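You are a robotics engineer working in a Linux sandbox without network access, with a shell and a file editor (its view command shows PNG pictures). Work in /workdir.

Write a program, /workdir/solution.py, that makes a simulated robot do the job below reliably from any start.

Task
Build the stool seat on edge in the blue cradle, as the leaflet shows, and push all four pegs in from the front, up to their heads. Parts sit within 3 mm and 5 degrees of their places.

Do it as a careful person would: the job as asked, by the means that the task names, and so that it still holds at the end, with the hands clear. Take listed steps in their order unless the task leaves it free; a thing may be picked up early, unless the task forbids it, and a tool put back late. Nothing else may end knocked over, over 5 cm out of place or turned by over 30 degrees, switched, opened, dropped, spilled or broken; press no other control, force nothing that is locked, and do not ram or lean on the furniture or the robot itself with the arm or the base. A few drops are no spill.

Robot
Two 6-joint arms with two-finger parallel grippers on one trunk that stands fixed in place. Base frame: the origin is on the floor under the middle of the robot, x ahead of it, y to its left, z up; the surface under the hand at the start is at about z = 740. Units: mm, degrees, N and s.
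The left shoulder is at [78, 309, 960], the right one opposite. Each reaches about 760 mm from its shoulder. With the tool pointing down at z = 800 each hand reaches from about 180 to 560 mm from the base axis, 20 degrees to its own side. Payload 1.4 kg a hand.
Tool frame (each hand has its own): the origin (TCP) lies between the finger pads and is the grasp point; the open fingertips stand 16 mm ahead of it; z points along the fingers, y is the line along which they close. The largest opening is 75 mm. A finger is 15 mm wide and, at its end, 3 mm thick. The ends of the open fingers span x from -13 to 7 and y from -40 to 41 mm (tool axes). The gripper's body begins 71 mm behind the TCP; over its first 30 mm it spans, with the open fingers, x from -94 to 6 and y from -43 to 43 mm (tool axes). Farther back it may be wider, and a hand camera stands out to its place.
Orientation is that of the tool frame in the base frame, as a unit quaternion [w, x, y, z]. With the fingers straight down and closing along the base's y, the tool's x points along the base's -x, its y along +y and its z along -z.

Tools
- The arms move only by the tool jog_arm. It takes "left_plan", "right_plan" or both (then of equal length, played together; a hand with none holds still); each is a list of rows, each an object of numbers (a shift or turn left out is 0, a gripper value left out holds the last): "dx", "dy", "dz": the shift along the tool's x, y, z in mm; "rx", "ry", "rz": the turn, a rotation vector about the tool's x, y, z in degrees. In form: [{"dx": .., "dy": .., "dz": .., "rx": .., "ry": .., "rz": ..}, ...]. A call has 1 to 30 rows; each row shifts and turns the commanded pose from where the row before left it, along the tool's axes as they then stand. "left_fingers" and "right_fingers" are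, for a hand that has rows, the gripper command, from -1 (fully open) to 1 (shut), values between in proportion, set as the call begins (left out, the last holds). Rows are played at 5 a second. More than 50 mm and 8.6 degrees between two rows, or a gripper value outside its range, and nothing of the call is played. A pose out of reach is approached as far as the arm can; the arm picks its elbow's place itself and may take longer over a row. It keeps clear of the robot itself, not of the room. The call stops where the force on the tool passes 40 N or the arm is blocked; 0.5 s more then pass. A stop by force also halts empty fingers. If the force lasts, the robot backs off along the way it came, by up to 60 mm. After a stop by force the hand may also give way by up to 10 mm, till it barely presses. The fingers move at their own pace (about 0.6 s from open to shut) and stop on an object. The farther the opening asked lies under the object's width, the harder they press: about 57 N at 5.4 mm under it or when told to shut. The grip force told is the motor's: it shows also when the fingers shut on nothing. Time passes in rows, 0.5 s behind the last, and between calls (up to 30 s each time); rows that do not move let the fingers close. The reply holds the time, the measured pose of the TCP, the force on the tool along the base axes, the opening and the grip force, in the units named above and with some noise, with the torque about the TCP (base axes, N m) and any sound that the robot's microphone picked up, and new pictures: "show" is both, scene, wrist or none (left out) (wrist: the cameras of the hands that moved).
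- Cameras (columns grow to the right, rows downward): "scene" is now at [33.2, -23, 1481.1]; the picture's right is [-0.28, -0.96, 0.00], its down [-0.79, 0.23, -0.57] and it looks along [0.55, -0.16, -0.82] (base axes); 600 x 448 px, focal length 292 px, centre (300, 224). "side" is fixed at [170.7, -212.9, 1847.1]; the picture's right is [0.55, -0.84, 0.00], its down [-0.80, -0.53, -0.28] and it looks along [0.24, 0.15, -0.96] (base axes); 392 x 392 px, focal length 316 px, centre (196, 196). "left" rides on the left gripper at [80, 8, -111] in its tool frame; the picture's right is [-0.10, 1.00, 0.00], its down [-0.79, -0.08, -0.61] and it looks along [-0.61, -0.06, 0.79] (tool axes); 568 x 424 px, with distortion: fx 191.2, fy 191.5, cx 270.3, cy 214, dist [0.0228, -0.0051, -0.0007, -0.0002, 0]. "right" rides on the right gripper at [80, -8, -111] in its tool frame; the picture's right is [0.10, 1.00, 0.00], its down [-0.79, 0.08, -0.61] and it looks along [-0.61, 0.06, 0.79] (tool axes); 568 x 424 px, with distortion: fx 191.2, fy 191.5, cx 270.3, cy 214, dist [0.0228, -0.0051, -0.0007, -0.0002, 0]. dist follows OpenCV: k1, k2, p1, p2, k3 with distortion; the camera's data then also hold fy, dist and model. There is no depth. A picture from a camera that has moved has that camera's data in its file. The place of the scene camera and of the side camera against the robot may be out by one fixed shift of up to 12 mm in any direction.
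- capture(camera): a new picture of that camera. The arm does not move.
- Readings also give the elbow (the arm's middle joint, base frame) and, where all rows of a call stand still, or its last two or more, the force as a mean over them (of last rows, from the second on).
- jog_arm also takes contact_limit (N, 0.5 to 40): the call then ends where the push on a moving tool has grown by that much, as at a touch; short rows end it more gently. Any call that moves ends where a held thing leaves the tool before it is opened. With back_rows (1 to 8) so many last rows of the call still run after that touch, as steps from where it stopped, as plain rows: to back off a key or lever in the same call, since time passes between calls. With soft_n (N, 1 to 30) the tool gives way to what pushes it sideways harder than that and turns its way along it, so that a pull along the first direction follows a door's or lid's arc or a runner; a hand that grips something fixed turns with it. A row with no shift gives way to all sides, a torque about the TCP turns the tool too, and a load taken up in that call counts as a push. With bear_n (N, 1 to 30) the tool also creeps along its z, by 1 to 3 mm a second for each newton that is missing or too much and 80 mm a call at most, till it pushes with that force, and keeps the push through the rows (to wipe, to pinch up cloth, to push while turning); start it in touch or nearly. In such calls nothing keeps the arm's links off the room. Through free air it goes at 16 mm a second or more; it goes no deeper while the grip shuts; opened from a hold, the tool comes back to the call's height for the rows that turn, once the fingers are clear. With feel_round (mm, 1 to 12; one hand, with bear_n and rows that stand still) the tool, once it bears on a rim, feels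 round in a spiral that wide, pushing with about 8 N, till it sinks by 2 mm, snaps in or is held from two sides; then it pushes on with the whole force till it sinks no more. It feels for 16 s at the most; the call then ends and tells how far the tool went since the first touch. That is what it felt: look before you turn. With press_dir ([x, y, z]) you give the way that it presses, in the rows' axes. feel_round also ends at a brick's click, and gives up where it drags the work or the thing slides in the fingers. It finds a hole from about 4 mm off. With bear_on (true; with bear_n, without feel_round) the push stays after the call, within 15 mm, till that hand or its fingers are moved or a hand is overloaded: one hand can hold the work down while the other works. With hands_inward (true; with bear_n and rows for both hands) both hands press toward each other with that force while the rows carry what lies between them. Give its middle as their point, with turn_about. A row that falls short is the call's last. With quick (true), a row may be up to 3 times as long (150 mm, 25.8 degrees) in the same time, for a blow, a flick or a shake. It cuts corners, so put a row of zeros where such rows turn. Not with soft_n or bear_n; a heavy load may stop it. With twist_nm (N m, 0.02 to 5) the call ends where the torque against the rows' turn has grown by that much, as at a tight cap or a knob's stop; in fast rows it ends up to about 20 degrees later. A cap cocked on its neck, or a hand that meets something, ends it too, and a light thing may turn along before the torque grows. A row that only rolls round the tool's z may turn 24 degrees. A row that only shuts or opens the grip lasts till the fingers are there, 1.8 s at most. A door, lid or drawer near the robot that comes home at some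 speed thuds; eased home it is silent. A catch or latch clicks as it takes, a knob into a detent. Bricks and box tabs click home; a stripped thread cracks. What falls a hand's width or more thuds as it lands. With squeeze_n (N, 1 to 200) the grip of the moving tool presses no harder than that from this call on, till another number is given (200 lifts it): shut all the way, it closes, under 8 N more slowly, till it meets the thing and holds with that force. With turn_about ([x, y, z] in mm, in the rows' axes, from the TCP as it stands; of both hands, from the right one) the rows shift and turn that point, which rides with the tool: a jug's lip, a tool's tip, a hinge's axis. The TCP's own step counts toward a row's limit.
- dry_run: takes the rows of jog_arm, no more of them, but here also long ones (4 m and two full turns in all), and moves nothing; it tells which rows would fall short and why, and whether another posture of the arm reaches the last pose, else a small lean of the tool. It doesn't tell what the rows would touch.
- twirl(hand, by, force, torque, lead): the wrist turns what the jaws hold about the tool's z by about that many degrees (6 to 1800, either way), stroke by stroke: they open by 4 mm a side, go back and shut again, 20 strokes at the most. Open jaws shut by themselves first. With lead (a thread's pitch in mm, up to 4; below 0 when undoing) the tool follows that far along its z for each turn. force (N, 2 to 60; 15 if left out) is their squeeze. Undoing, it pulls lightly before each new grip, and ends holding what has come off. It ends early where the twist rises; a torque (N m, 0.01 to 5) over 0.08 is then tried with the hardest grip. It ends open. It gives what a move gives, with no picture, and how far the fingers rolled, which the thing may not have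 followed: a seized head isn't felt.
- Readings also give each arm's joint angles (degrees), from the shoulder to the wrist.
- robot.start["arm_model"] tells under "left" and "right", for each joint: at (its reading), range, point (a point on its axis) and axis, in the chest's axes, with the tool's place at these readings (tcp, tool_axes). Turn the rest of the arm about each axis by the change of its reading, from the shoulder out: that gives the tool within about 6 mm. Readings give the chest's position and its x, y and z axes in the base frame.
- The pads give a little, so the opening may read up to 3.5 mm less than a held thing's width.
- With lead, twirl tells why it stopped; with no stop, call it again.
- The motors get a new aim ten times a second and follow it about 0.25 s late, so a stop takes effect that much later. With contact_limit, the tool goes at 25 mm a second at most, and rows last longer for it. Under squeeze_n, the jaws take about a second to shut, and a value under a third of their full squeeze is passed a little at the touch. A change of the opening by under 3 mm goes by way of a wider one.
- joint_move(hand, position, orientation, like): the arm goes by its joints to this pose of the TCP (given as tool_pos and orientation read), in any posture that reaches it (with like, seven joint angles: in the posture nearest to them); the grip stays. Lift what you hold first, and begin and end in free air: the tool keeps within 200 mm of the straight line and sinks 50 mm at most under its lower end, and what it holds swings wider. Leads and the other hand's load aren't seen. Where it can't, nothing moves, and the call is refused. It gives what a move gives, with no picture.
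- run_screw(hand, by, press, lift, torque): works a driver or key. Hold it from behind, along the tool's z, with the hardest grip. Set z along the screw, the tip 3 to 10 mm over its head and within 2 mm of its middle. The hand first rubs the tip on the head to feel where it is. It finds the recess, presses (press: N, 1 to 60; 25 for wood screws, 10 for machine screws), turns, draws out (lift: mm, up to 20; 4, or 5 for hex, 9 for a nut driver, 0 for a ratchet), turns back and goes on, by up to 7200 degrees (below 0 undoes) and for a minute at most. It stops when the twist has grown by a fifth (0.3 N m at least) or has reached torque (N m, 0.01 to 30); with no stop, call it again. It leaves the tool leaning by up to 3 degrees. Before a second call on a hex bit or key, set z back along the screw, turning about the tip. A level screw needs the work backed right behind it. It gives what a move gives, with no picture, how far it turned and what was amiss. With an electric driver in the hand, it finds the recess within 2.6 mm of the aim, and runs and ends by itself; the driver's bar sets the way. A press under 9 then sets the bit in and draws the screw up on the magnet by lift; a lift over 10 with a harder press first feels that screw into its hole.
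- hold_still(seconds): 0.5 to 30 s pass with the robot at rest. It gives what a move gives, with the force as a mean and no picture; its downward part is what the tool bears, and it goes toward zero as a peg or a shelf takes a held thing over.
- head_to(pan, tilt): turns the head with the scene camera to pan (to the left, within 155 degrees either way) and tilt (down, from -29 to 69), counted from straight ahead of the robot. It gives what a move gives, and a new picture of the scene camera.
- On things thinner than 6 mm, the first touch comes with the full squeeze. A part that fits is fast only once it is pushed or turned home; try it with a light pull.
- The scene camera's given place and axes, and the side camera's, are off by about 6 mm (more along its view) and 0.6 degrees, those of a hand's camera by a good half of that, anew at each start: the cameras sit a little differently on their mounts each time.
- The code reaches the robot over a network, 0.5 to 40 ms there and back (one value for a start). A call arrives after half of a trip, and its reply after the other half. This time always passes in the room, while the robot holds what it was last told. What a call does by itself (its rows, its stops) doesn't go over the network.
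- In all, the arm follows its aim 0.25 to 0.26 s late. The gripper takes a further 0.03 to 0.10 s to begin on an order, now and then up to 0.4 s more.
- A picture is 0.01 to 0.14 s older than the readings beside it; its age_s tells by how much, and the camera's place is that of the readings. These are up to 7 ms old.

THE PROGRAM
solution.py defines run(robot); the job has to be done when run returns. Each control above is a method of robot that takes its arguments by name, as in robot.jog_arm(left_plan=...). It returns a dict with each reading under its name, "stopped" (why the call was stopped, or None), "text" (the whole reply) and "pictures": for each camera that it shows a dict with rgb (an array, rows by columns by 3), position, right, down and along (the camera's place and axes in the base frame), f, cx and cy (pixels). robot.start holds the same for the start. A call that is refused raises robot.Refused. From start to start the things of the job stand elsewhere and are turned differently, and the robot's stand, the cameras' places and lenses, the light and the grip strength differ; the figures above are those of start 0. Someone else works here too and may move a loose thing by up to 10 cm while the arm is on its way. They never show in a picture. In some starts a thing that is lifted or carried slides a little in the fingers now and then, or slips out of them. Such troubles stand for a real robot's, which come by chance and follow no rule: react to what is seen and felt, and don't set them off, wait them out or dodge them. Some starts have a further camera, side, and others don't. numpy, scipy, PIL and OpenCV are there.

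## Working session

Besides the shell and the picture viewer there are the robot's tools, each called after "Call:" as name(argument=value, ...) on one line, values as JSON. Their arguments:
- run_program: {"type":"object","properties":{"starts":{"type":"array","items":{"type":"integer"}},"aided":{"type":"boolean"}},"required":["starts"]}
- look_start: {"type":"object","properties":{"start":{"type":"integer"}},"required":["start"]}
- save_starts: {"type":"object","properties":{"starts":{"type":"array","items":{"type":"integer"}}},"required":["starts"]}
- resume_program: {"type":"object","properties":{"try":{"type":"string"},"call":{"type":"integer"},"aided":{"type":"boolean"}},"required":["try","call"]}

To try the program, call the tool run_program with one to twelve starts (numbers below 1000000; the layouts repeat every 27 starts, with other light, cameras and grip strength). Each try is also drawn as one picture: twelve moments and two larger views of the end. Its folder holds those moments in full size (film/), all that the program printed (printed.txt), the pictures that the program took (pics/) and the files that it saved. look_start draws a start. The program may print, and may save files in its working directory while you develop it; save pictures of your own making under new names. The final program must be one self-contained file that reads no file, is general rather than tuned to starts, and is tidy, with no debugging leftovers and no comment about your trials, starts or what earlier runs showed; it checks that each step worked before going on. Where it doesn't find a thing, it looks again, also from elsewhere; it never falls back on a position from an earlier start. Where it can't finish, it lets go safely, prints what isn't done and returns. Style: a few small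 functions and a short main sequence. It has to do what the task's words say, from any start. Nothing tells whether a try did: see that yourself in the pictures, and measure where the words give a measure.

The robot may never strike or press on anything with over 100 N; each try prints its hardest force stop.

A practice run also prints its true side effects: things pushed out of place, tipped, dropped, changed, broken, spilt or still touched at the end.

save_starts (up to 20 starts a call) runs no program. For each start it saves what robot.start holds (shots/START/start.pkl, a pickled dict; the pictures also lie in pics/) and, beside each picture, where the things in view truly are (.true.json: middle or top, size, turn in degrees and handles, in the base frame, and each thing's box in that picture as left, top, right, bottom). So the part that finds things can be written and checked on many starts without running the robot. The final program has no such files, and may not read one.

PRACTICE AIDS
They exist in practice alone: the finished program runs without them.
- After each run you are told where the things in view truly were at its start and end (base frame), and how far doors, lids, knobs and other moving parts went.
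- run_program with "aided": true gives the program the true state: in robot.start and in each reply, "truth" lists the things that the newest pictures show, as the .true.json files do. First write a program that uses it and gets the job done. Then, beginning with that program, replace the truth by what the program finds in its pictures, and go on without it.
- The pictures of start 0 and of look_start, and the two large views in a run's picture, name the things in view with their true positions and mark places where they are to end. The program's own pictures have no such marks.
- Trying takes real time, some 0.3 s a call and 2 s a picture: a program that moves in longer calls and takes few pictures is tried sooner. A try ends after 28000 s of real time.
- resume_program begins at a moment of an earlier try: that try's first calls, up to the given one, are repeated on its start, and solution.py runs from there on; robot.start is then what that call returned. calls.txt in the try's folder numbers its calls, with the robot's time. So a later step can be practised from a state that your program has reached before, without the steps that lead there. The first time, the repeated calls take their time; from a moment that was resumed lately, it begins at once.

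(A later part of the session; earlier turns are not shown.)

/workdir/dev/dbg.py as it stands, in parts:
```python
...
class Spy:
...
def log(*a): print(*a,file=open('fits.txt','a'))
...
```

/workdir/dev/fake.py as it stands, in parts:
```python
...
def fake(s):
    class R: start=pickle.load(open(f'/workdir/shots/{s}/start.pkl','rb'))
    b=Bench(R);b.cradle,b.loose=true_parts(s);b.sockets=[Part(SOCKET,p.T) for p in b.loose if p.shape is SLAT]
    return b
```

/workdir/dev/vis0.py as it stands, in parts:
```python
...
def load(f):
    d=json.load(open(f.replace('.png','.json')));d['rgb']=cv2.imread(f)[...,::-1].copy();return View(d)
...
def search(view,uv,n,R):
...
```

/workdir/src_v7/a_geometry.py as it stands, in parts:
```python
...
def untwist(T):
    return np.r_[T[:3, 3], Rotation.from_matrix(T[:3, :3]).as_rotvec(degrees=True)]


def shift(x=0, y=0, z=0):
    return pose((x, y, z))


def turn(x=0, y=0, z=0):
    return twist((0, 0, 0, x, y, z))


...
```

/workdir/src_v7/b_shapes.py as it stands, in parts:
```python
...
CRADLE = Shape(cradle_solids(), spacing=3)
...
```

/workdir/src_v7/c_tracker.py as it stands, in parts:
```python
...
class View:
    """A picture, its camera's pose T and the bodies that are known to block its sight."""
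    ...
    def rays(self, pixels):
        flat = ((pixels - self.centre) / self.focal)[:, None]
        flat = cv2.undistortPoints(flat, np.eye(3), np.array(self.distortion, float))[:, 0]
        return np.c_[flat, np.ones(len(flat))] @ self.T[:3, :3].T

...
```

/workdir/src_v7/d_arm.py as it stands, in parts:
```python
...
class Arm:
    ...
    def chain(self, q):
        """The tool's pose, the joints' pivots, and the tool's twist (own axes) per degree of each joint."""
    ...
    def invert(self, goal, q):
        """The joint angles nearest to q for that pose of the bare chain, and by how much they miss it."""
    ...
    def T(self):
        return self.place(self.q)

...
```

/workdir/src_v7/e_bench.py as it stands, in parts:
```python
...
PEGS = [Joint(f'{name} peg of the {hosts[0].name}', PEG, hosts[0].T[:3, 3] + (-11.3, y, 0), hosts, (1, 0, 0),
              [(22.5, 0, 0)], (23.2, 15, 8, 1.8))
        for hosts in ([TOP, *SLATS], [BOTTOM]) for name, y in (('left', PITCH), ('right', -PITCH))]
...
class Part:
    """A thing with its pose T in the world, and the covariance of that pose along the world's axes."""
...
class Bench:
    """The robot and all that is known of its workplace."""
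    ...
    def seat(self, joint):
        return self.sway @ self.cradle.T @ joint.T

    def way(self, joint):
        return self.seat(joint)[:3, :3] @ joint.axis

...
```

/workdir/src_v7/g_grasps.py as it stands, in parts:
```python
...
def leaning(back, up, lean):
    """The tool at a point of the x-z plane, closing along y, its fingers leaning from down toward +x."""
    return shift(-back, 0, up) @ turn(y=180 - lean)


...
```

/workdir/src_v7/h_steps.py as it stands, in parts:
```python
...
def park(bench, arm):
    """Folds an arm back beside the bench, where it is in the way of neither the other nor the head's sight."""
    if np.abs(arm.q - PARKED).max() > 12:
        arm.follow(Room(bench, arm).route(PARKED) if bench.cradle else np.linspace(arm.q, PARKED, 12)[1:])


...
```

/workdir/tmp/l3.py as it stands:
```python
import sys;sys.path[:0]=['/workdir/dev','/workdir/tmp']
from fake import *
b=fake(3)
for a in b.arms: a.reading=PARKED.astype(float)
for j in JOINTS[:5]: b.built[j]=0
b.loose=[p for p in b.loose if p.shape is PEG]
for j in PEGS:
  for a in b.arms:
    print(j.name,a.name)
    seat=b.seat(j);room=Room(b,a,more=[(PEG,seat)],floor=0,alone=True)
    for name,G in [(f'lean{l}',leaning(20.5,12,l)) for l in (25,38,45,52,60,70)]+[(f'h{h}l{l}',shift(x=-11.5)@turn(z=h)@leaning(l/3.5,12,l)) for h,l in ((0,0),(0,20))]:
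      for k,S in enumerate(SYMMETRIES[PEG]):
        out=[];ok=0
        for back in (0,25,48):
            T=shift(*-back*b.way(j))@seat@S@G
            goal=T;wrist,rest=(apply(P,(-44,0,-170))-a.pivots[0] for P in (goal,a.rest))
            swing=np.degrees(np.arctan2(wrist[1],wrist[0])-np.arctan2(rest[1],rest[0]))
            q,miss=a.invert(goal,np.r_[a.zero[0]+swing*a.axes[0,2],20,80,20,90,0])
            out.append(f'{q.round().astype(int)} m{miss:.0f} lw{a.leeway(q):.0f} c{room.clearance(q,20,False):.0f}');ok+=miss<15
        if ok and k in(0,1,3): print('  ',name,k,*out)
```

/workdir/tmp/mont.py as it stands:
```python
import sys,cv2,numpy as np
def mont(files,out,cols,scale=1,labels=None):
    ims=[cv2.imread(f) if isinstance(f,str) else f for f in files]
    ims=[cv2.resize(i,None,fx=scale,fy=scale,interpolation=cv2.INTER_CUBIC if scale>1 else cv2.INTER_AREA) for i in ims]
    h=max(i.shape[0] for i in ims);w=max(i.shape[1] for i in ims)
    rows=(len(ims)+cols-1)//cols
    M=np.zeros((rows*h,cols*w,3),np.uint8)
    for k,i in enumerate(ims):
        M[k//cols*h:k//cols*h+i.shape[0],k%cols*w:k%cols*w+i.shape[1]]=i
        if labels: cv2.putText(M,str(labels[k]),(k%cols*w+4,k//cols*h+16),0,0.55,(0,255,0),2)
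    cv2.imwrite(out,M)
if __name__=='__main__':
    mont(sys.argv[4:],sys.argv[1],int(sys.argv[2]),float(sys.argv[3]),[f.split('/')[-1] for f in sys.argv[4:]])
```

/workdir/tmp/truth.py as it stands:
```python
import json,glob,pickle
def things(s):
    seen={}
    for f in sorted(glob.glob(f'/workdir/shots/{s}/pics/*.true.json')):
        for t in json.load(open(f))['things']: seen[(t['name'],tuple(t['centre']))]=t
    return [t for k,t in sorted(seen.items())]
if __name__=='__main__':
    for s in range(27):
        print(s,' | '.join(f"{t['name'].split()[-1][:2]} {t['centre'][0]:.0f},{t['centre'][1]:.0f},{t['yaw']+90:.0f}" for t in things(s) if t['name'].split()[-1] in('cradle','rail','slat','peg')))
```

```bash
cd /workdir && cp -r src src_v7 && export OMP_NUM_THREADS=1 OPENBLAS_NUM_THREADS=1 && python3 tmp/l3.py 2>&1 | cut -c1-200 | head -70; cat dev/x2.py; cat dev/fake.py; cat dev/build.py
```

```text
left peg of the top rail left
   lean25 3 [ 42  82  26 -18  23  90] m5 lw18 c0 [ 42  72  46 -28  22  90] m0 lw18 c6 [ 42  65  61 -36  22  90] m0 lw18 c27
   lean38 1 [ 74  91   8 -10 170 -91] m54 lw-18 c-23 [ 75  82  27 -19 172 -90] m30 lw4 c6 [ 76  78  35 -23 172 -90] m9 lw3 c3
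   lean38 3 [ 43  68  55 -33  36  90] m0 lw26 c-0 [ 43  61  68 -39  36  90] m0 lw26 c5 [ 43  56  79 -45  36  90] m0 lw26 c27
   lean45 0 [ 60  70   5  60 101  11] m42 lw-24 c12 [ 61  69   5  62 101  11] m22 lw-24 c20 [ 62  63  14  59 102  12] m0 lw-6 c27
   lean45 1 [ 74  82  27 -19 164 -90] m31 lw12 c6 [ 75  83  23 -16 165 -90] m15 lw10 c5 [ 77  76  38 -24 167 -90] m0 lw9 c3
   lean45 3 [ 44  63  65 -38  44  90] m0 lw26 c0 [ 44  57  77 -44  44  90] m0 lw26 c5 [ 44  52  86 -48  44  90] m0 lw26 c27
   lean52 0 [ 61  70   5  53 102  10] m17 lw-24 c0 [ 61  55  34  40 103  10] m0 lw30 c7 [ 62  45  52  32 103  11] m0 lw47 c27
   lean52 1 [ 74  94   2  -6 157 -90] m11 lw-30 c-37 [ 75  76  39 -25 158 -90] m0 lw17 c7 [ 76  68  54 -32 159 -90] m0 lw16 c2
   lean52 3 [ 45  58  74 -42  52  90] m0 lw26 c-0 [ 45  53  84 -47  52  90] m0 lw26 c7 [ 45  49  92 -52  52  90] m0 lw26 c27
   lean60 0 [ 61  53  44  24 104   8] m0 lw39 c-0 [ 62  44  59  18 105   9] m0 lw54 c9 [ 63  38  69  14 105   9] m0 lw63 c28
   lean60 1 [ 74  75  41 -25 149 -90] m0 lw25 c-0 [ 75  67  57 -34 150 -90] m0 lw25 c6 [ 76  61  68 -39 151 -90] m0 lw24 c1
   lean60 3 [ 47  55  81 -46  62  90] m0 lw26 c-0 [ 47  50  91 -51  62  90] m0 lw26 c9 [ 47  46  98 -55  62  90] m0 lw26 c28
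   lean70 0 [ 62  45  66   0 106   6] m0 lw61 c3 [ 63  39  76  -4 107   6] m0 lw64 c8 [ 63  34  85  -7 107   7] m0 lw59 c29
   lean70 1 [ 73  65  60 -35 138 -90] m0 lw25 c1 [ 74  60  71 -41 139 -90] m0 lw25 c6 [ 75  55  80 -45 140 -90] m0 lw25 c1
   lean70 3 [ 50  51  88 -49  75  90] m0 lw26 c1 [ 50  47  97 -54  75  90] m0 lw26 c8 [ 50  43 104 -57  75  90] m0 lw26 c29
   h0l20 3 [ 42  82  27 -19  18  90] m25 lw13 c3 [ 42  84  22 -16  17  90] m0 lw11 c4 [ 42  71  49 -30  17  90] m0 lw12 c23
left peg of the top rail right
   lean25 0 [ 10   9  92  64 110  52] m0 lw22 c1 [ 14   6  95  65 111  56] m0 lw21 c6 [ 17   4  98  66 112  60] m0 lw19 c27
   lean25 1 [-19  10 167 -87  51  90] m0 lw-2 c-23 [-16   7 172 -88  54  90] m4 lw-2 c-9 [-12   3 175 -88  58  90] m8 lw-2 c3
   lean38 0 [ 16   3 102  54 122  54] m0 lw28 c0 [ 20   1 104  57 124  59] m0 lw26 c5 [ 24   0 105  60 125  64] m0 lw25 c27
   lean38 1 [-11   6 173 -88  72  90] m6 lw-2 c-8 [ -6   2 175 -88  77  90] m15 lw-2 c-4 [ -1  -3 175 -88  82  90] m50 lw-2 c12
   lean45 0 [ 19   0 107  48 129  55] m0 lw25 c0 [ 23  -1 108  52 131  60] m0 lw24 c5 [ 27  -2 109  56 132  66] m0 lw23 c27
   lean45 1 [ -5   4 175 -88  85  90] m6 lw-2 c-2 [  1   0 175 -88  91  90] m28 lw-2 c-2 [  7  -6 175 -87  97  90] m64 lw-2 c16
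   lean52 0 [ 22  -2 112  43 136  55] m0 lw23 c-0 [ 26  -3 113  48 138  61] m0 lw22 c7 [ 31  -3 112  53 140  68] m0 lw22 c27
   lean52 1 [  1   3 175 -88  98  90] m7 lw-2 c-5 [  8  -1 175 -88 105  90] m34 lw-2 c2 [ 16  -6 175 -87 113  90] m64 lw-2 c16
   lean60 0 [ 25  -3 118  35 144  54] m0 lw22 c-0 [ 30  -4 118  42 147  62] m0 lw21 c9 [ 34  -3 116  49 148  70] m0 lw22 c28
   lean60 1 [ 10   3 175 -88 115  90] m6 lw-2 c-4 [ 17   0 175 -88 122  90] m26 lw-2 c-3 [ 25  -3 175 -88 130  90] m46 lw-2 c11
   lean70 0 [ 29  -5 126  21 154  50] m0 lw20 c3 [ 34  -4 124  32 157  60] m0 lw18 c8 [ 38  -3 121  44 159  71] m0 lw17 c29
   lean70 1 [ 19   5 174 -88 134  90] m7 lw-2 c-3 [ 26   4 175 -88 141  90] m6 lw-2 c2 [ 34   2 175 -88 149  90] m13 lw-2 c4
   h0l0 0 [ 0 26 70 84 90 45] m0 lw2 c-8 [ 3 22 76 82 90 48] m0 lw3 c3 [ 5 18 81 81 90 50] m0 lw5 c14
   h0l0 1 [-26  20 149 -79  19  90] m0 lw6 c-29 [-24  17 155 -82  21  90] m0 lw4 c-46 [-22  14 160 -84  23  90] m0 lw1 c-23
   h0l20 0 [  8  12  88  67 106  51] m0 lw18 c-2 [ 11   9  92  68 106  54] m0 lw18 c4 [ 14   7  94  69 107  58] m0 lw17 c23
   h0l20 1 [-22  12 164 -86  43  90] m0 lw-0 c-23 [-19   9 169 -88  46  90] m0 lw-2 c-22 [-16   6 174 -88  49  90] m5 lw-2 c1
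right peg of the top rail left
   lean25 3 [56 94  2 -6 36 90] m18 lw-30 c-17 [ 56  77  36 -23  36  90] m0 lw26 c-9 [ 56  68  54 -32  36  90] m0 lw26 c14
   lean38 3 [ 57  73  45 -28  50  90] m0 lw26 c-8 [ 58  65  61 -36  51  90] m0 lw26 c5 [ 58  59  72 -41  51  90] m0 lw26 c27
   lean45 3 [ 59  67  56 -33  59  90] m0 lw26 c0 [ 59  61  69 -40  59  90] m0 lw26 c5 [ 60  56  79 -45  60  90] m0 lw26 c27
   lean52 3 [ 60  63  64 -37  67  90] m0 lw26 c-0 [ 61  57  76 -43  68  90] m0 lw26 c7 [ 62  53  85 -48  69  90] m0 lw26 c24
   lean60 0 [ 74  73   8  42 115  15] m39 lw-18 c6 [ 76  71  10  43 116  16] m22 lw-14 c8 [ 77  66  17  41 117  17] m0 lw-0 c1
   lean60 3 [ 62  60  71 -41  77  90] m0 lw26 c-0 [ 63  55  81 -46  78  90] m0 lw26 c9 [ 64  51  89 -50  79  90] m0 lw26 c21
   lean70 0 [ 75  69  21  23 118  11] m4 lw8 c1 [ 77  58  42  13 120  12] m0 lw38 c-2 [ 78  50  56   7 121  13] m0 lw51 c-12
   lean70 1 [ 84  82  27 -19 148 -90] m38 lw20 c-28 [ 85  94   2  -6 150 -90] m20 lw-30 c-35 [ 87  88  14 -12 152 -90] m0 lw-6 c-42
   lean70 3 [ 65  58  75 -43  90  90] m0 lw26 c1 [ 66  53  85 -48  91  90] m0 lw26 c8 [ 67  49  93 -52  92  90] m0 lw26 c21
   h0l20 3 [ 55  82  27 -19  31  90] m34 lw20 c-12 [ 56  81  29 -19  31  90] m9 lw24 c-10 [ 56  75  41 -26  31  90] m0 lw25 c1
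right peg of the top rail right
   lean25 0 [-11 -15 116  58 104  31] m0 lw10 c1 [ -7 -19 119  61 105  35] m0 lw6 c6 [ -3 -23 121  63 106  39] m0 lw2 c27
   lean25 1 [-61   8 170 -88   9  90] m1 lw-2 c-5 [-63   4 175 -88   7  90] m4 lw-2 c2 [-65  -2 175 -88   5  90] m29 lw-2 c8
   lean38 0 [ -5 -25 126  48 113  33] m0 lw0 c0 [  0 -29 127  52 116  38] m0 lw-4 c5 [  6 -31 128  57 118  44] m0 lw-6 c27
   lean45 0 [ -1 -29 131  42 119  34] m0 lw-4 c0 [  5 -33 132  48 123  40] m0 lw-8 c5 [ 11 -35 133  53 126  46] m0 lw-10 c27
   lean52 0 [  3 -34 137  36 126  34] m0 lw-9 c-0 [  9 -37 137  43 130  41] m0 lw-12 c7 [ 17 -38 137  51 134  49] m0 lw-13 c27
   lean60 0 [  7 -38 143  29 133  33] m0 lw-13 c-0 [ 15 -41 143  37 139  41] m0 lw-16 c9 [ 23 -41 141  47 144  52] m0 lw-16 c26
   lean70 0 [ 13 -43 152  16 143  29] m0 lw-18 c3 [ 22 -45 151  28 150  39] m0 lw-20 c7 [ 31 -43 147  43 156  54] m0 lw-18 c2
   h0l0 0 [-20   7  95  78  90  25] m0 lw7 c-8 [-18   2 101  78  90  27] m0 lw8 c3 [-15  -3 105  78  90  30] m0 lw8 c14
   h0l20 0 [-13 -11 112  62 100  30] m0 lw14 c-2 [-10 -15 115  64 101  33] m0 lw10 c4 [ -6 -19 117  66 102  37] m0 lw6 c23
   h0l20 1 [-60  10 166 -87   5  90] m0 lw-1 c-5 [-62   7 172 -88   3  90] m1 lw-2 c1 [-64  -6 175 -68   2  79] m4 lw-2 c14
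left peg of the bottom rail left
   lean25 3 [ 42 110  11 -29  23  89] m36 lw-13 c-7 [ 42 104  23 -37  22  90] m16 lw11 c-8 [ 42  97  39 -47  22  90] m0 lw18 c-6
   lean38 0 [60 77 27 38 99 12] m20 lw20 c-2 [60 76 29 38 99 12] m0 lw25 c5 [ 61  65  51  27 100  13] m0 lw46 c24
   lean38 3 [ 43 103  27 -40  36  90] m0 lw12 c-14 [ 43  92  51 -53  36  90] m0 lw23 c-8 [ 43  87  64 -61  36  90] m0 lw25 c-9
   lean45 0 [ 60  76  33  27 101  11] m0 lw28 c0 [ 61  65  54  17 101  11] m0 lw49 c5 [ 62  59  66  11 102  12] m0 lw56 c24
   lean45 3 [ 44  94  47 -51  44  90] m0 lw21 c-11 [ 44  88  62 -60  44  90] m0 lw26 c-10 [ 44  84  72 -66  44  90] m0 lw19 c-11
   lean52 0 [ 61  68  54   8 102  10] m0 lw48 c-0 [ 61  61  67   1 103  10] m0 lw55 c7 [ 62  56  77  -4 103  11] m0 lw60 c25
   lean52 1 [ 74 111   7 -27 156 -89] m39 lw-20 c-83 [ 75 102  27 -39 158 -89] m17 lw13 c-74 [ 76 103  26 -40 159 -90] m0 lw12 c-80
   lean52 3 [ 45  90  58 -57  52  90] m0 lw26 c-12 [ 45  85  70 -65  52  90] m0 lw21 c-8 [ 45  81  79 -71  52  90] m0 lw15 c-10
   lean60 0 [ 61  64  67 -10 104   8] m0 lw52 c-0 [ 62  59  78 -16 105   9] m0 lw57 c9 [ 63  55  87 -20 105   9] m0 lw61 c26
   lean60 1 [ 74 102  27 -39 148 -90] m16 lw13 c-74 [ 75 101  32 -43 150 -90] m0 lw15 c-71 [ 76  93  50 -53 151 -90] m0 lw23 c-68
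   lean60 3 [ 47  86  67 -63  62  90] m0 lw23 c-7 [ 47  82  77 -69  62  90] m0 lw16 c-6 [ 47  79  86 -75  62  90] m0 lw11 c-9
   lean70 0 [ 62  64  78 -30 106   6] m0 lw52 c2 [ 63  59  87 -35 107   6] m0 lw50 c2 [ 63  56  95 -39 107   7] m0 lw46 c2
   lean70 1 [ 73  98  39 -46 138 -90] m0 lw18 c-59 [ 74  91  55 -56 139 -90] m0 lw25 c-55 [ 75  86  65 -62 140 -90] m0 lw24 c-65
import re
def run(robot):
    b=Bench(Spy(robot));out=[]
    for a in b.arms: park(b,a)
    a=b.arms[0]
    for n in range(260):
        if n<80: q0=np.array([47,49,90,-35,132,11])+RNG.normal(size=6)*(6,6,8,12,8,10)*(n>0)
        elif n<120: q0=np.array([46,37,103,-26,133,23])+RNG.normal(size=6)*(6,6,8,12,8,10)*(n>80)
        else: q0=RNG.uniform((-40,-20,40,-80,30,-100),(80,80,170,85,150,100))
        path=np.linspace(a.aim,q0,31)[1:]
        P=[a.chain(q)[0] for q in [a.aim,*path]]
        rows=[dict(zip(('dx','dy','dz','rx','ry','rz'),untwist(inv(x)@y).tolist())) for x,y in zip(P,P[1:])]
        try: t=robot.dry_run(**{a.name+'_plan':rows})['text']
        except robot.Refused as e: t='every refused'
        out.append((path,t))
        if 'every' not in t:
            k=int(re.search(r'row (\d+)',t).group(1))-1
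            log(n,path[k].round(),P[k+1][:3,3].round(),t[:150])
    pickle.dump(out,open('dry.pkl','wb'))
import sys,pickle,time; sys.path[:0]=['/workdir/dev','/workdir/tmp']
from lib import *
from truth import things
np.set_printoptions(suppress=True,precision=1,linewidth=200)
CR={8:(507,-20),9:(557,-70),10:(557,-70),11:(507,30),15:(507,80),16:(507,-70),17:(507,-20),18:(507,-20),19:(507,-70),21:(507,80),22:(507,30),26:(507,80)}
def true_parts(s):
    out=[];cr=None
    for t in things(s):
        k=t['name'].split()[-1];T=shift(*t['centre'])@turn(z=t['yaw']+90)
        if k=='cradle': cr=shift(0,0,-30)@T
        if k=='rail': out.append(Part(RAIL,T@turn(y=90*(t['tilt']>45))))
        if k=='slat': out.append(Part(SLAT,T))
        if k=='peg': out.append(Part(PEG,T))
    return Part(CRADLE,cr if cr is not None else shift(*CR[s],740)),out
def fake(s):
    class R: start=pickle.load(open(f'/workdir/shots/{s}/start.pkl','rb'))
    b=Bench(R);b.cradle,b.loose=true_parts(s);b.sockets=[Part(SOCKET,p.T) for p in b.loose if p.shape is SLAT]
    return b
import glob,sys
src=''.join(open(f).read() for f in sorted(glob.glob('/workdir/src/[a-y]_*.py')))
if len(sys.argv)>1 and sys.argv[1]=='final':
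    src=''.join(l for l in src.splitlines(True) if not l.rstrip().endswith('#dbg'))
    open('/workdir/solution.py','w').write(src)
else:
    open('/workdir/dev/lib.py','w').write(src)
    open('/workdir/solution.py','w').write(src+''.join('\n'+open('/workdir/dev/'+f+'.py').read() for f in sys.argv[1:]))
```

```bash
cd /workdir; ls shots/3 shots/3/pics; cat shots/3/pics/*scene.true.json | head -c 3000
```

```text
shots/3:
pics
start.pkl

shots/3/pics:
000_left.json
000_left.png
000_left.true.json
000_right.json
000_right.png
000_right.true.json
000_scene.json
000_scene.png
000_scene.true.json
000_side.json
000_side.png
000_side.true.json
{"time_s": 0.0, "things": [{"name": "seat slat", "centre": [512.0, -15.0, 859.0], "size": [54.0, 14.0, 218.0], "yaw": -135.0, "tilt": 0, "foot_top_z": [750.0, 968.0], "box": [144, 240, 189, 286]}, {"name": "seat slat", "centre": [569.0, -72.0, 859.0], "size": [54.0, 14.0, 218.0], "yaw": -135.0, "tilt": 0, "foot_top_z": [750.0, 968.0], "box": [159, 213, 199, 261]}, {"name": "seat slat", "centre": [625.0, -128.0, 859.0], "size": [54.0, 14.0, 218.0], "yaw": -135.0, "tilt": 0, "foot_top_z": [750.0, 968.0], "box": [173, 190, 209, 238]}, {"name": "mortised rail", "centre": [116.0, -720.0, 755.0], "size": [230.0, 24.0, 30.0], "yaw": -52.0, "tilt": 0, "foot_top_z": [740.0, 770.0], "box": [451, 268, 465, 291]}, {"name": "square peg", "centre": [456.0, -114.0, 756.0], "size": [14.0, 14.0, 45.0], "yaw": -135.0, "tilt": 90, "foot_top_z": [749.0, 763.0], "box": [218, 274, 226, 290]}, {"name": "square peg", "centre": [199.0, -451.0, 756.0], "size": [14.0, 14.0, 45.0], "yaw": -133.0, "tilt": 90, "foot_top_z": [749.0, 763.0], "box": [371, 275, 377, 290]}, {"name": "mortised rail", "centre": [355.0, -548.0, 764.0], "size": [230.0, 24.0, 30.0], "yaw": -120.0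, "tilt": 0, "foot_top_z": [749.0, 779.0], "box": [323, 221, 397, 239]}, {"name": "square peg", "centre": [527.0, -185.0, 756.0], "size": [14.0, 14.0, 45.0], "yaw": -135.0, "tilt": 90, "foot_top_z": [749.0, 763.0], "box": [229, 246, 236, 260]}, {"name": "square peg", "centre": [272.0, -518.0, 756.0], "size": [14.0, 14.0, 45.0], "yaw": -133.0, "tilt": 90, "foot_top_z": [749.0, 763.0], "box": [369, 246, 375, 260]}, {"name": "seat cradle", "centre": [380.0, -337.0, 770.0], "size": [280.0, 140.0, 60.0], "yaw": -135.0, "tilt": 0, "foot_top_z": [740.0, 800.0], "box": [251, 235, 351, 288]}, {"name": "parts board", "centre": [191.0, -532.0, 744.0], "size": [210.0, 270.0, 9.0], "yaw": -133.0, "tilt": 0, "foot_top_z": [740.0, 749.0], "box": [357, 233, 441, 320]}, {"name": "seat leaflet", "centre": [585.0, -542.0, 873.0], "size": [420.0, 193.0, 265.0], "yaw": -135.0, "tilt": 0, "foot_top_z": [740.0, 1005.0], "box": [250, 115, 385, 220]}]}
```

```bash
cd /workdir && export OMP_NUM_THREADS=1 OPENBLAS_NUM_THREADS=1 && python3 tmp/l3.py 2>&1 | cut -c1-200 | tail -n +71; ls runs | grep -E "start(3|30|57|84)$"; python3 tmp/mont.py tmp/m.png 2 1.6 shots/3/pics/000_side.png shots/0/pics/000_side.png
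```

```text
   lean70 3 [ 50  83  74 -67  75  90] m0 lw18 c-7 [ 50  80  84 -74  75  90] m0 lw12 c-2 [ 50  77  91 -79  75  90] m0 lw7 c-0
   h0l20 3 [ 42 113   2 -23  18  88] m49 lw-30 c1 [ 42 102  27 -37  18  89] m27 lw13 c-1 [ 42 113   6 -28  17  89] m4 lw-21 c-5
left peg of the bottom rail right
   lean25 0 [ 10  22 122  21 110  52] m0 lw47 c-20 [ 14  20 125  21 111  56] m0 lw45 c-4 [ 17  18 127  22 112  60] m0 lw43 c19
   lean38 0 [ 16  20 130  10 122  54] m0 lw43 c-3 [ 20  18 132  12 124  59] m0 lw41 c5 [ 24  17 133  14 125  64] m0 lw39 c24
   lean45 0 [ 19  20 133   3 129  55] m0 lw39 c0 [ 23  18 135   6 131  60] m0 lw38 c5 [ 27  18 136  10 132  66] m0 lw37 c24
   lean52 0 [ 22  21 137  -4 136  55] m0 lw36 c-0 [ 26  20 138   1 138  61] m0 lw35 c7 [ 31  19 138   6 140  68] m0 lw35 c25
   lean60 0 [ 25  23 140 -14 144  54] m0 lw31 c-0 [ 30  22 140  -7 147  62] m0 lw29 c9 [ 34  22 139   1 148  70] m0 lw27 c26
   lean70 0 [ 29  28 144 -30 154  50] m0 lw21 c2 [ 34  27 143 -18 157  60] m0 lw18 c2 [ 38  27 140  -5 159  71] m0 lw17 c2
   h0l0 0 [  0  35 101  44  90  45] m0 lw42 c-26 [  3  32 106  42  90  48] m0 lw44 c-41 [  5  30 110  40  90  50] m0 lw45 c-51
   h0l20 0 [  8  24 118  25 106  51] m0 lw49 c-39 [ 11  22 121  25 106  54] m0 lw47 c-17 [ 14  20 124  25 107  58] m0 lw45 c6
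right peg of the bottom rail left
   lean25 3 [ 56 114   2 -25  36  89] m43 lw-30 c-8 [ 56 112   8 -29  36  90] m23 lw-19 c-13 [ 56 104  25 -39  36  90] m0 lw12 c-20
   lean38 3 [ 57 103  25 -38  51  90] m12 lw12 c-16 [ 58  97  40 -47  51  90] m0 lw18 c-20 [ 58  90  56 -56  51  90] m0 lw25 c-19
   lean45 0 [ 73  79  27  31 109  20] m47 lw20 c11 [ 74  78  28  32 110  21] m27 lw22 c-1 [ 75  87  10  42 111  22] m8 lw-15 c-12
   lean45 3 [ 59 101  31 -42  59  90] m0 lw14 c-20 [ 59  92  52 -54  59  90] m0 lw24 c-20 [ 60  87  64 -61  60  90] m0 lw24 c-5
   lean52 0 [ 74  79  31  21 112  18] m25 lw26 c5 [ 75  90   8  34 113  19] m4 lw-18 c-17 [ 76  73  42  17 114  20] m0 lw37 c-11
   lean52 3 [ 60  95  45 -50  67  90] m0 lw21 c-20 [ 61  89  60 -59  68  90] m0 lw26 c-13 [ 62  84  71 -65  69  90] m0 lw20 c-4
   lean60 0 [ 75  87  19  17 115  16] m3 lw4 c-11 [ 76  75  44   5 116  17] m0 lw40 c-10 [ 77  68  58  -2 117  17] m0 lw47 c-14
   lean60 3 [ 62  91  54 -55  77  90] m0 lw24 c-20 [ 63  86  66 -62  78  90] m0 lw23 c-11 [ 64  83  76 -68  79  90] m0 lw17 c-18
   lean70 0 [ 75  78  45 -11 118  11] m0 lw37 c-31 [ 77  72  59 -18 120  12] m0 lw44 c-43 [ 78  67  69 -23 121  13] m0 lw49 c-50
   lean70 3 [ 65  89  60 -59  90  90] m0 lw26 c-22 [ 66  84  71 -65  91  90] m0 lw20 c-23 [ 67  81  80 -71  92  90] m0 lw15 c-32
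right peg of the bottom rail right
   lean25 0 [-11   2 149   8 104  31] m0 lw24 c-28 [ -7  -2 153   9 105  35] m0 lw20 c-4 [ -3  -6 156  11 106  39] m0 lw16 c-10
   lean38 0 [ -5  -2 159  -8 113  33] m0 lw13 c-3 [  0  -6 162  -5 116  38] m0 lw10 c-3 [  6 -10 165  -1 118  44] m0 lw8 c-19
   lean45 0 [ -1  -2 164 -18 119  34] m0 lw8 c0 [  5  -7 167 -14 123  40] m0 lw5 c-6 [ 11 -10 169  -8 126  46] m0 lw4 c-22
   lean52 0 [  3   1 169 -31 126  34] m0 lw3 c-0 [  9  -4 172 -24 130  41] m0 lw1 c-7 [ 17  -8 172 -16 134  49] m0 lw0 c-23
   lean60 0 [  7   9 174 -50 133  33] m0 lw-2 c-5 [ 15   5 175 -41 139  41] m7 lw-2 c-0 [ 23   0 175 -28 144  52] m6 lw-2 c-17
   lean60 3 [ 24  75 100  88 171  90] m25 lw-2 c-47 [ 29  75 103  88 166  90] m19 lw-2 c-45 [ 34  74 104  88 161  90] m15 lw-2 c-43
   lean70 3 [ 27  73 108  88 178  90] m2 lw-2 c-39 [ 32  73 110  87 173  90] m0 lw-1 c-39 [ 37  73 111  86 168  90] m0 lw-0 c-39
   h0l0 0 [-20  21 125  35  90  25] m0 lw46 c-26 [-18  17 130  33  90  27] m0 lw42 c-41 [-15  13 135  32  90  30] m0 lw37 c-51
   h0l0 1 [-55  75 101  88  10 -90] m24 lw-2 c-46 [-56  74 108  88  11 -90] m3 lw-2 c-40 [-58  73 114  84  13 -90] m0 lw2 c-50
   h0l20 0 [-13   6 144  13 100  30] m0 lw29 c-48 [-10   2 148  14 101  33] m0 lw24 c-22 [ -6  -2 152  15 102  37] m0 lw21 c-3
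020_start3
030_start30
041_start3
045_start3
```

View /workdir/tmp/m.png

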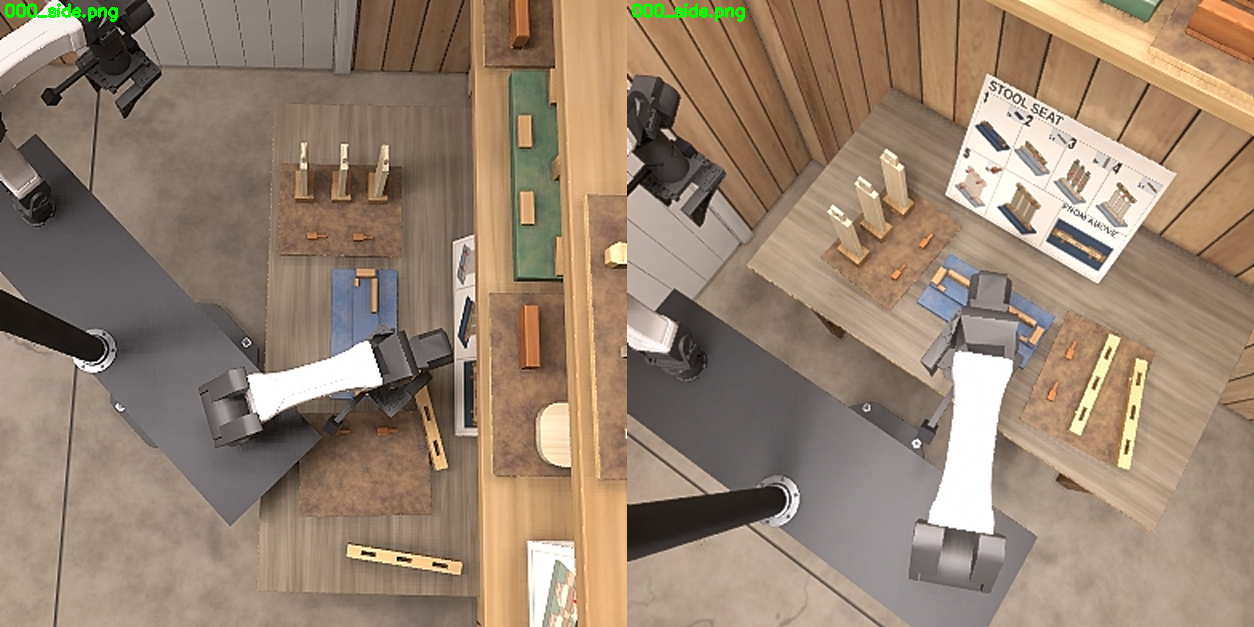

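```bash
cd /workdir && export OMP_NUM_THREADS=1 OPENBLAS_NUM_THREADS=1 && ls runs/045_start3 runs/041_start3 | head -30; cat > tmp/plate.py <<'E'
import sys;sys.path[:0]=['/workdir/dev','/workdir/tmp']
from fake import *
for s,pts in ((3,[(322,437),(230,524),(36,135)]),(0,[(1037-627,539),(676-627,290)])):
    st=pickle.load(open(f'/workdir/shots/{s}/start.pkl','rb'));v=View(st['pictures']['side'])
    r=v.rays((np.array(pts,float)+.5)/1.6-.5);e=v.T[:3,3]
    for z in (880,893,905): print(s,z,(e+r*((z-e[2])/r[:,2:])).round().tolist())
b=fake(3);print(b.arms[1].pivots,b.arms[1].limits,b.arms[1].zero)
E
python3 tmp/plate.py; grep -l side shots/*/pics/000_side.json 2>/dev/null | wc -l; ls shots/*/pics/000_side.json | wc -l; python3 - <<'E'
import json,glob
for f in sorted(glob.glob('/workdir/shots/*/pics/000_side.json')):
    d=json.load(open(f));print(f.split('/')[3],d.get('position'),d.get('along'))
E
```

```text
runs/041_start3:
pics

runs/045_start3:
pics
3 880 [[156.0, -436.0, 880.0], [-79.0, -433.0, 880.0], [155.0, 412.0, 880.0]]
3 893 [[156.0, -436.0, 893.0], [-77.0, -433.0, 893.0], [155.0, 405.0, 893.0]]
3 905 [[156.0, -436.0, 905.0], [-76.0, -433.0, 905.0], [155.0, 397.0, 905.0]]
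0 880 [[156.0, -425.0, 880.0], [158.0, 419.0, 880.0]]
0 893 [[156.0, -422.0, 893.0], [158.0, 411.0, 893.0]]
0 905 [[156.0, -420.0, 905.0], [158.0, 403.0, 905.0]]
[[  60.  -300.   919.2]
 [  78.  -308.7  960.1]
 [  90.  -314.4 1223.8]
 [ 316.9 -423.7 1238.2]
 [ 353.2 -441.3 1164.6]
 [ 318.  -424.4 1128.9]] [[-148.  173.]
 [ -88.  118.]
 [   2.  175.]
 [ -88.   88.]
 [   2.  178.]
 [-118.  118.]] [-25.7   2.9  97.6  78.8  90.2 -25.1]
0
27
0 [170.7, -212.9, 1847.1] [0.2366, 0.1549, -0.9592]
1 [66.3, -249.1, 2140.5] [0.2753, 0.2246, -0.9348]
10 [166.8, 1.1, 1873.2] [0.2692, -0.022, -0.9628]
11 [153.3, 226.5, 1817.8] [0.2705, -0.1807, -0.9456]
12 [39.9, -94.1, 2192.6] [0.3374, 0.0233, -0.9411]
13 [126.8, -188.2, 1817.1] [0.2773, 0.1913, -0.9415]
14 [144.7, -143.0, 1852.2] [0.2655, 0.1682, -0.9493]
15 [217.6, 19.5, 1867.1] [0.2508, 0.0574, -0.9663]
16 [136.0, -145.0, 1835.9] [0.3014, 0.1574, -0.9404]
17 [169.9, 20.6, 1849.0] [0.2459, -0.0176, -0.9691]
18 [96.6, 94.3, 1850.0] [0.3045, -0.1063, -0.9465]
19 [117.9, -130.2, 1874.6] [0.2982, 0.0984, -0.9494]
2 [319.7, -12.3, 1896.1] [0.034, -0.0591, -0.9977]
20 [221.5, -182.1, 1870.7] [0.1686, 0.1641, -0.9719]
21 [90.0, -119.9, 1804.0] [0.3634, 0.1818, -0.9137]
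22 [238.6, 68.7, 1869.5] [0.1732, -0.0443, -0.9839]
23 [235.5, 39.8, 1850.8] [0.2048, -0.0027, -0.9788]
24 [61.5, -167.9, 2179.9] [0.2555, 0.1343, -0.9574]
25 [67.1, -152.3, 2197.8] [0.2382, 0.1258, -0.963]
26 [78.5, 15.4, 1823.7] [0.3609, 0.01, -0.9326]
3 [137.4, -433.2, 2282.2] [0.1211, 0.1266, -0.9845]
4 [226.5, 301.0, 1820.3] [0.1948, -0.1583, -0.968]
5 [130.3, -219.3, 1826.0] [0.3032, 0.156, -0.9401]
6 [126.7, -156.2, 2204.7] [0.2007, 0.1267, -0.9714]
7 [50.7, -222.9, 2163.3] [0.276, 0.2013, -0.9398]
8 [311.2, 142.9, 1878.6] [0.0964, -0.1089, -0.9894]
9 [90.9, -75.7, 2180.7] [0.2746, 0.0835, -0.9579]
```

```bash
cd /workdir && export OMP_NUM_THREADS=1 OPENBLAS_NUM_THREADS=1 && cat > dev/x3.py <<'E'
import re
def run(robot):
    b=Bench(Spy(robot));out=[]
    for a in b.arms: park(b,a)
    b.cradle=Part(CRADLE,shift(380,-337,740)@turn(z=-45))
    a=b.arms[1]
    def test(name,qs):
        path=np.vstack([np.linspace(a.aim,qs[0],20)[1:],qs[1:]])
        P=[a.chain(q)[0] for q in [a.aim,*path]]
        rows=[dict(zip(('dx','dy','dz','rx','ry','rz'),untwist(inv(x)@y).tolist())) for x,y in zip(P,P[1:])]
        try: t=robot.dry_run(**{a.name+'_plan':rows})['text']
        except robot.Refused as e: t='refused '+str(e)
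        log(name,qs[0].round(),qs[-1].round(),t[:300].replace('\n',' | '))
    for j in (PEGS[1],PEGS[3]):
        for l in (25,32,38,45,52):
            qs=[]
            for back in (0,10,20,30,40,50,60,70,80):
                T=shift(*-back*b.way(j))@b.seat(j)@leaning(20.5,12,l)
                qs.append(a.invert(T,qs[-1] if qs else np.array([0,0,140,10,110,35.]))[0])
            test(f'{j.name} l{l}',np.array(qs))
    # hand straight down and level, approaching the plate
    for name,R,z in (('down',leaning(0,0,0),800),('down',leaning(0,0,0),880),('down',leaning(0,0,0),930),('l45',leaning(0,0,45),760),('l45',leaning(0,0,45),800),('l70',leaning(0,0,70),740)):
        for y in (-100,-480):
            qs=[]
            for x in np.linspace(400,160,11):
                T=shift(x,y,z)@R
                qs.append(a.invert(T,qs[-1] if qs else np.array([0,0,140,10,90,0.]))[0])
            test(f'{name} y{y} z{z}',np.array(qs))
E
python3 dev/build.py dbg x3; python3 tmp/plan.py 3
```

```text
3 17s R:r0+0 LR:l0+0 LR:l0+0 L:l0+3 R:r1+2 R:r0+0 :l0LAY LR:r0LAY :r1LAY rrrrrrrrr
```

Call:
run_program(starts=[3], aided=true)

```text
start 3: the program ran to its end; ended at 7 s after 24 calls; force stops 0; side effects: none; picture: runs/047_start3/film.png
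truly, at the start (base frame, mm): seat slat middle [512.0, -15.0, 859.0], turned -135.0 degrees; seat slat middle [569.0, -72.0, 859.0], turned -135.0 degrees; seat slat middle [625.0, -128.0, 859.0], turned -135.0 degrees; mortised rail middle [116.0, -720.0, 755.0], turned -52.0 degrees; square peg middle [456.0, -114.0, 756.0], turned -135.0 degrees; square peg middle [199.0, -451.0, 756.0], turned -133.0 degrees; mortised rail middle [355.0, -548.0, 764.0], turned -120.0 degrees; square peg middle [527.0, -185.0, 756.0], turned -135.0 degrees; square peg middle [272.0, -518.0, 756.0], turned -133.0 degrees; seat cradle middle [380.0, -337.0, 770.0], turned -135.0 degrees; parts board middle [191.0, -532.0, 744.0], turned -133.0 degrees; seat leaflet middle [585.0, -542.0, 873.0], turned -135.0 degrees
truly, at the end (base frame, mm): seat slat middle [512.0, -15.0, 859.0], turned -135.0 degrees; seat slat middle [569.0, -72.0, 859.0], turned -135.0 degrees; seat slat middle [625.0, -128.0, 859.0], turned -135.0 degrees; mortised rail middle [116.0, -720.0, 755.0], turned -52.0 degrees; square peg middle [456.0, -114.0, 756.0], turned -135.0 degrees; square peg middle [199.0, -451.0, 756.0], turned -133.0 degrees; mortised rail middle [355.0, -548.0, 764.0], turned -120.0 degrees; square peg middle [527.0, -185.0, 756.0], turned -135.0 degrees; square peg middle [272.0, -518.0, 756.0], turned -133.0 degrees; parts board middle [191.0, -532.0, 744.0], turned -133.0 degrees; seat cradle middle [380.0, -337.0, 770.0], turned -135.0 degrees; seat leaflet middle [585.0, -542.0, 873.0], turned -135.0 degrees
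```

```bash
cd /workdir && grep -v "^  call\|^     " runs/047_start3/fits.txt | cut -c1-420
```

```text
right peg of the top rail l25 [-11. -15. 116.  58. 104.  31.] [  4. -28. 123.  68. 109.  46.] every row is in reach
right peg of the top rail l32 [ -8. -20. 121.  53. 109.  33.] [ 10. -31. 126.  65. 116.  50.] every row is in reach
right peg of the top rail l38 [ -5. -25. 126.  48. 113.  33.] [ 15. -34. 129.  64. 122.  54.] every row is in reach
right peg of the top rail l45 [ -1. -29. 131.  42. 119.  34.] [ 22. -37. 132.  63. 131.  59.] every row is in reach
right peg of the top rail l52 [  3. -34. 137.  36. 126.  34.] [ 29. -38. 135.  63. 139.  65.] every row is in reach
right peg of the bottom rail l25 [-11.   2. 149.   8. 104.  31.] [  4. -11. 160.  14. 109.  46.] right hand would fall short: row 27 (row 27: the arm would meet the robot's body; short by 4.0 mm and 0.0 degrees; no clear posture reaches the last pose from here; it does with the tool turned by [-10.0, 10.0, -6.0] degrees about the base axes)
right peg of the bottom rail l32 [ -8.  -1. 154.  -0. 109.  33.] [ 10. -14. 164.  10. 116.  50.] right hand would fall short: row 23, 24, 25, 26, 27 (row 23: the arm would meet the robot's body; short by 9.0 mm and 0.0 degrees; no clear posture reaches the last pose from here; it does with the tool turned by [1.0, 14.0, -6.0] degrees about the base axes)
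right peg of the bottom rail l38 [ -5.  -2. 159.  -8. 113.  33.] [ 15. -15. 167.   7. 122.  54.] right hand would fall short: row 22, 23, 24, 25, 26, 27 (row 22: the arm would meet the robot's body; short by 4.0 mm and 0.0 degrees; no clear posture reaches the last pose from here; it does with the tool turned by [11.0, 11.0, 0.0] degrees about the base axes)
right peg of the bottom rail l45 [ -1.  -2. 164. -18. 119.  34.] [ 22. -14. 170.   3. 131.  59.] right hand would fall short: row 22, 23, 24, 25, 26, 27 (row 22: the arm would meet the robot's body; short by 7.0 mm and 0.0 degrees; no clear posture reaches the last pose from here; it does with the tool turned by [-15.0, 15.0, -21.0] degrees about the base axes)
right peg of the bottom rail l52 [  3.   1. 169. -31. 126.  34.] [ 29. -10. 171.  -1. 139.  65.] right hand would fall short: row 22, 23, 24, 25, 26, 27 (row 22: the arm would meet the robot's body; short by 9.0 mm and 0.0 degrees; no clear posture reaches the last pose from here; it does with the tool turned by [-13.0, 13.0, -24.0] degrees about the base axes)
down y-100 z800 [28. 45. 85. 51. 90. 28.] [ 54.  11. 138.  31.  90.  54.] right hand would fall short: row 29 (row 29: the arm would meet the robot's body; short by 10.0 mm and 0.0 degrees; no clear posture reaches the last pose from here)
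down y-480 z800 [-25.  43.  88.  49.  90. -25.] [-51.   8. 142.  30.  90. -51.] right hand would fall short: row 29 (row 29: the arm would meet the robot's body; short by 12.0 mm and 0.0 degrees; no clear posture reaches the last pose from here; it does with the tool turned by [21.0, 21.0, 0.0] degrees about the base axes)
down y-100 z880 [28. 39. 76. 66. 90. 28.] [ 54.  -1. 129.  52.  90.  54.] every row is in reach
down y-480 z880 [-25.  37.  79.  64.  90. -25.] [-51.  -4. 132.  52.  90. -51.] every row is in reach
down y-100 z930 [28. 37. 66. 76. 90. 28.] [ 54.  -4. 120.  64.  90.  54.] every row is in reach
down y-480 z930 [-25.  35.  70.  75.  90. -25.] [-51.  -8. 123.  65.  90. -51.] every row is in reach
l45 y-100 z760 [ 38.  31. 134. -23. 116.  29.] [ 86.  16. 154.   6. 135.  85.] right hand would fall short: row 23, 24, 25, 26, 27, 28, 29 (row 23: the arm would meet the robot's body; short by 17.0 mm and 0.0 degrees; no clear posture reaches the last pose from here)
l45 y-480 z760 [-35.  29. 137. -26.  66. -27.] [-86.  13. 159.   4.  45. -84.] right hand would fall short: row 27, 28, 29 (row 27: the arm would meet the robot's body; short by 6.0 mm and 0.0 degrees; no clear posture reaches the last pose from here; it does with the tool turned by [15.0, 21.0, 15.0] degrees about the base axes)
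l45 y-100 z800 [ 38.  22. 133. -13. 116.  29.] [ 86.   5. 152.  20. 135.  85.] right hand would fall short: row 23, 24, 25, 26, 27, 28, 29 (row 23: the arm would meet the robot's body; short by 20.0 mm and 0.0 degrees; no clear posture reaches the last pose from here)
l45 y-480 z800 [-35.  20. 136. -16.  66. -27.] [-86.   1. 156.  19.  45. -84.] right hand would fall short: row 27, 28, 29 (row 27: the arm would meet the robot's body; short by 6.0 mm and 0.0 degrees; no clear posture reaches the last pose from here; it does with the tool turned by [15.0, 21.0, 15.0] degrees about the base axes)
l70 y-100 z740 [ 45.  52. 145. -79. 132.  19.] [102.  43. 142.  24. 157. 118.] right hand would fall short: row 20, 21, 22, 23, 24, 25, 26, 27, 28, 29 (row 20: the arm would meet the robot's body; short by 18.0 mm and 0.0 degrees; no clear posture reaches the last pose from here)
l70 y-480 z740 [-42.  52. 148. -84.  51. -17.] [-103.   43.  145.   23.   24. -118.] right hand would fall short: row 20, 21, 22, 23, 24, 25, 26, 27, 28, 29 (row 20: the arm would meet the robot's body; short by 18.0 mm and 0.0 degrees; no clear posture reaches the last pose from here; it does with the tool turned by [8.0, 19.0, 22.0] degrees about the base axes)
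```

```bash
cd /workdir && export OMP_NUM_THREADS=1 OPENBLAS_NUM_THREADS=1 && cat > dev/x3.py <<'E'
import re
def run(robot):
    b=Bench(Spy(robot));out=[]
    for a in b.arms: park(b,a)
    b.cradle=Part(CRADLE,shift(380,-337,740)@turn(z=-45))
    def test(a,name,qs,vals):
        path=np.vstack([np.linspace(a.aim,qs[0],30-len(qs)+2)[1:],qs[1:]])
        P=[a.chain(q)[0] for q in [a.aim,*path]]
        rows=[dict(zip(('dx','dy','dz','rx','ry','rz'),untwist(inv(x)@y).tolist())) for x,y in zip(P,P[1:])]
        try: t=robot.dry_run(**{a.name+'_plan':rows})['text']
        except robot.Refused as e: t='refused '+str(e)
        m=re.search(r'short: row ([\d, ]+) \(row \d+: ([^;]*); short by ([\d.]+)',t)
        if m:
            r=[int(x)-(len(rows)-len(qs)+1) for x in m.group(1).split(',')]
            t=f'{[vals[k] if k>=0 else None for k in r]} {m.group(2)} {m.group(3)}'
            if r[0]>=0: out.append((a.name,qs[r[0]],float(m.group(3)),m.group(2)))
        log(name,qs[0].round(),qs[-1].round(),t[:200].replace('\n',' | '))
    j=PEGS[3];backs=list(range(10,75,5))
    for a,leans,q0 in ((b.arms[1],(24,26,27,28,29,30,31,32,35,38),(0,0,140,10,110,35.)),(b.arms[0],(50,54,58,62,66),(75,70,50,10,115,18.))):
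        for l in leans:
            qs=[]
            for back in backs:
                T=shift(*-back*b.way(j))@b.seat(j)@leaning(20.5,12,l)
                qs.append(a.invert(T,np.array(q0))[0])
            test(a,f'{a.name} l{l}',np.array(qs),backs)
    pickle.dump(out,open('dry.pkl','wb'))
E
python3 dev/build.py dbg x3
```

```text
(no output)
```

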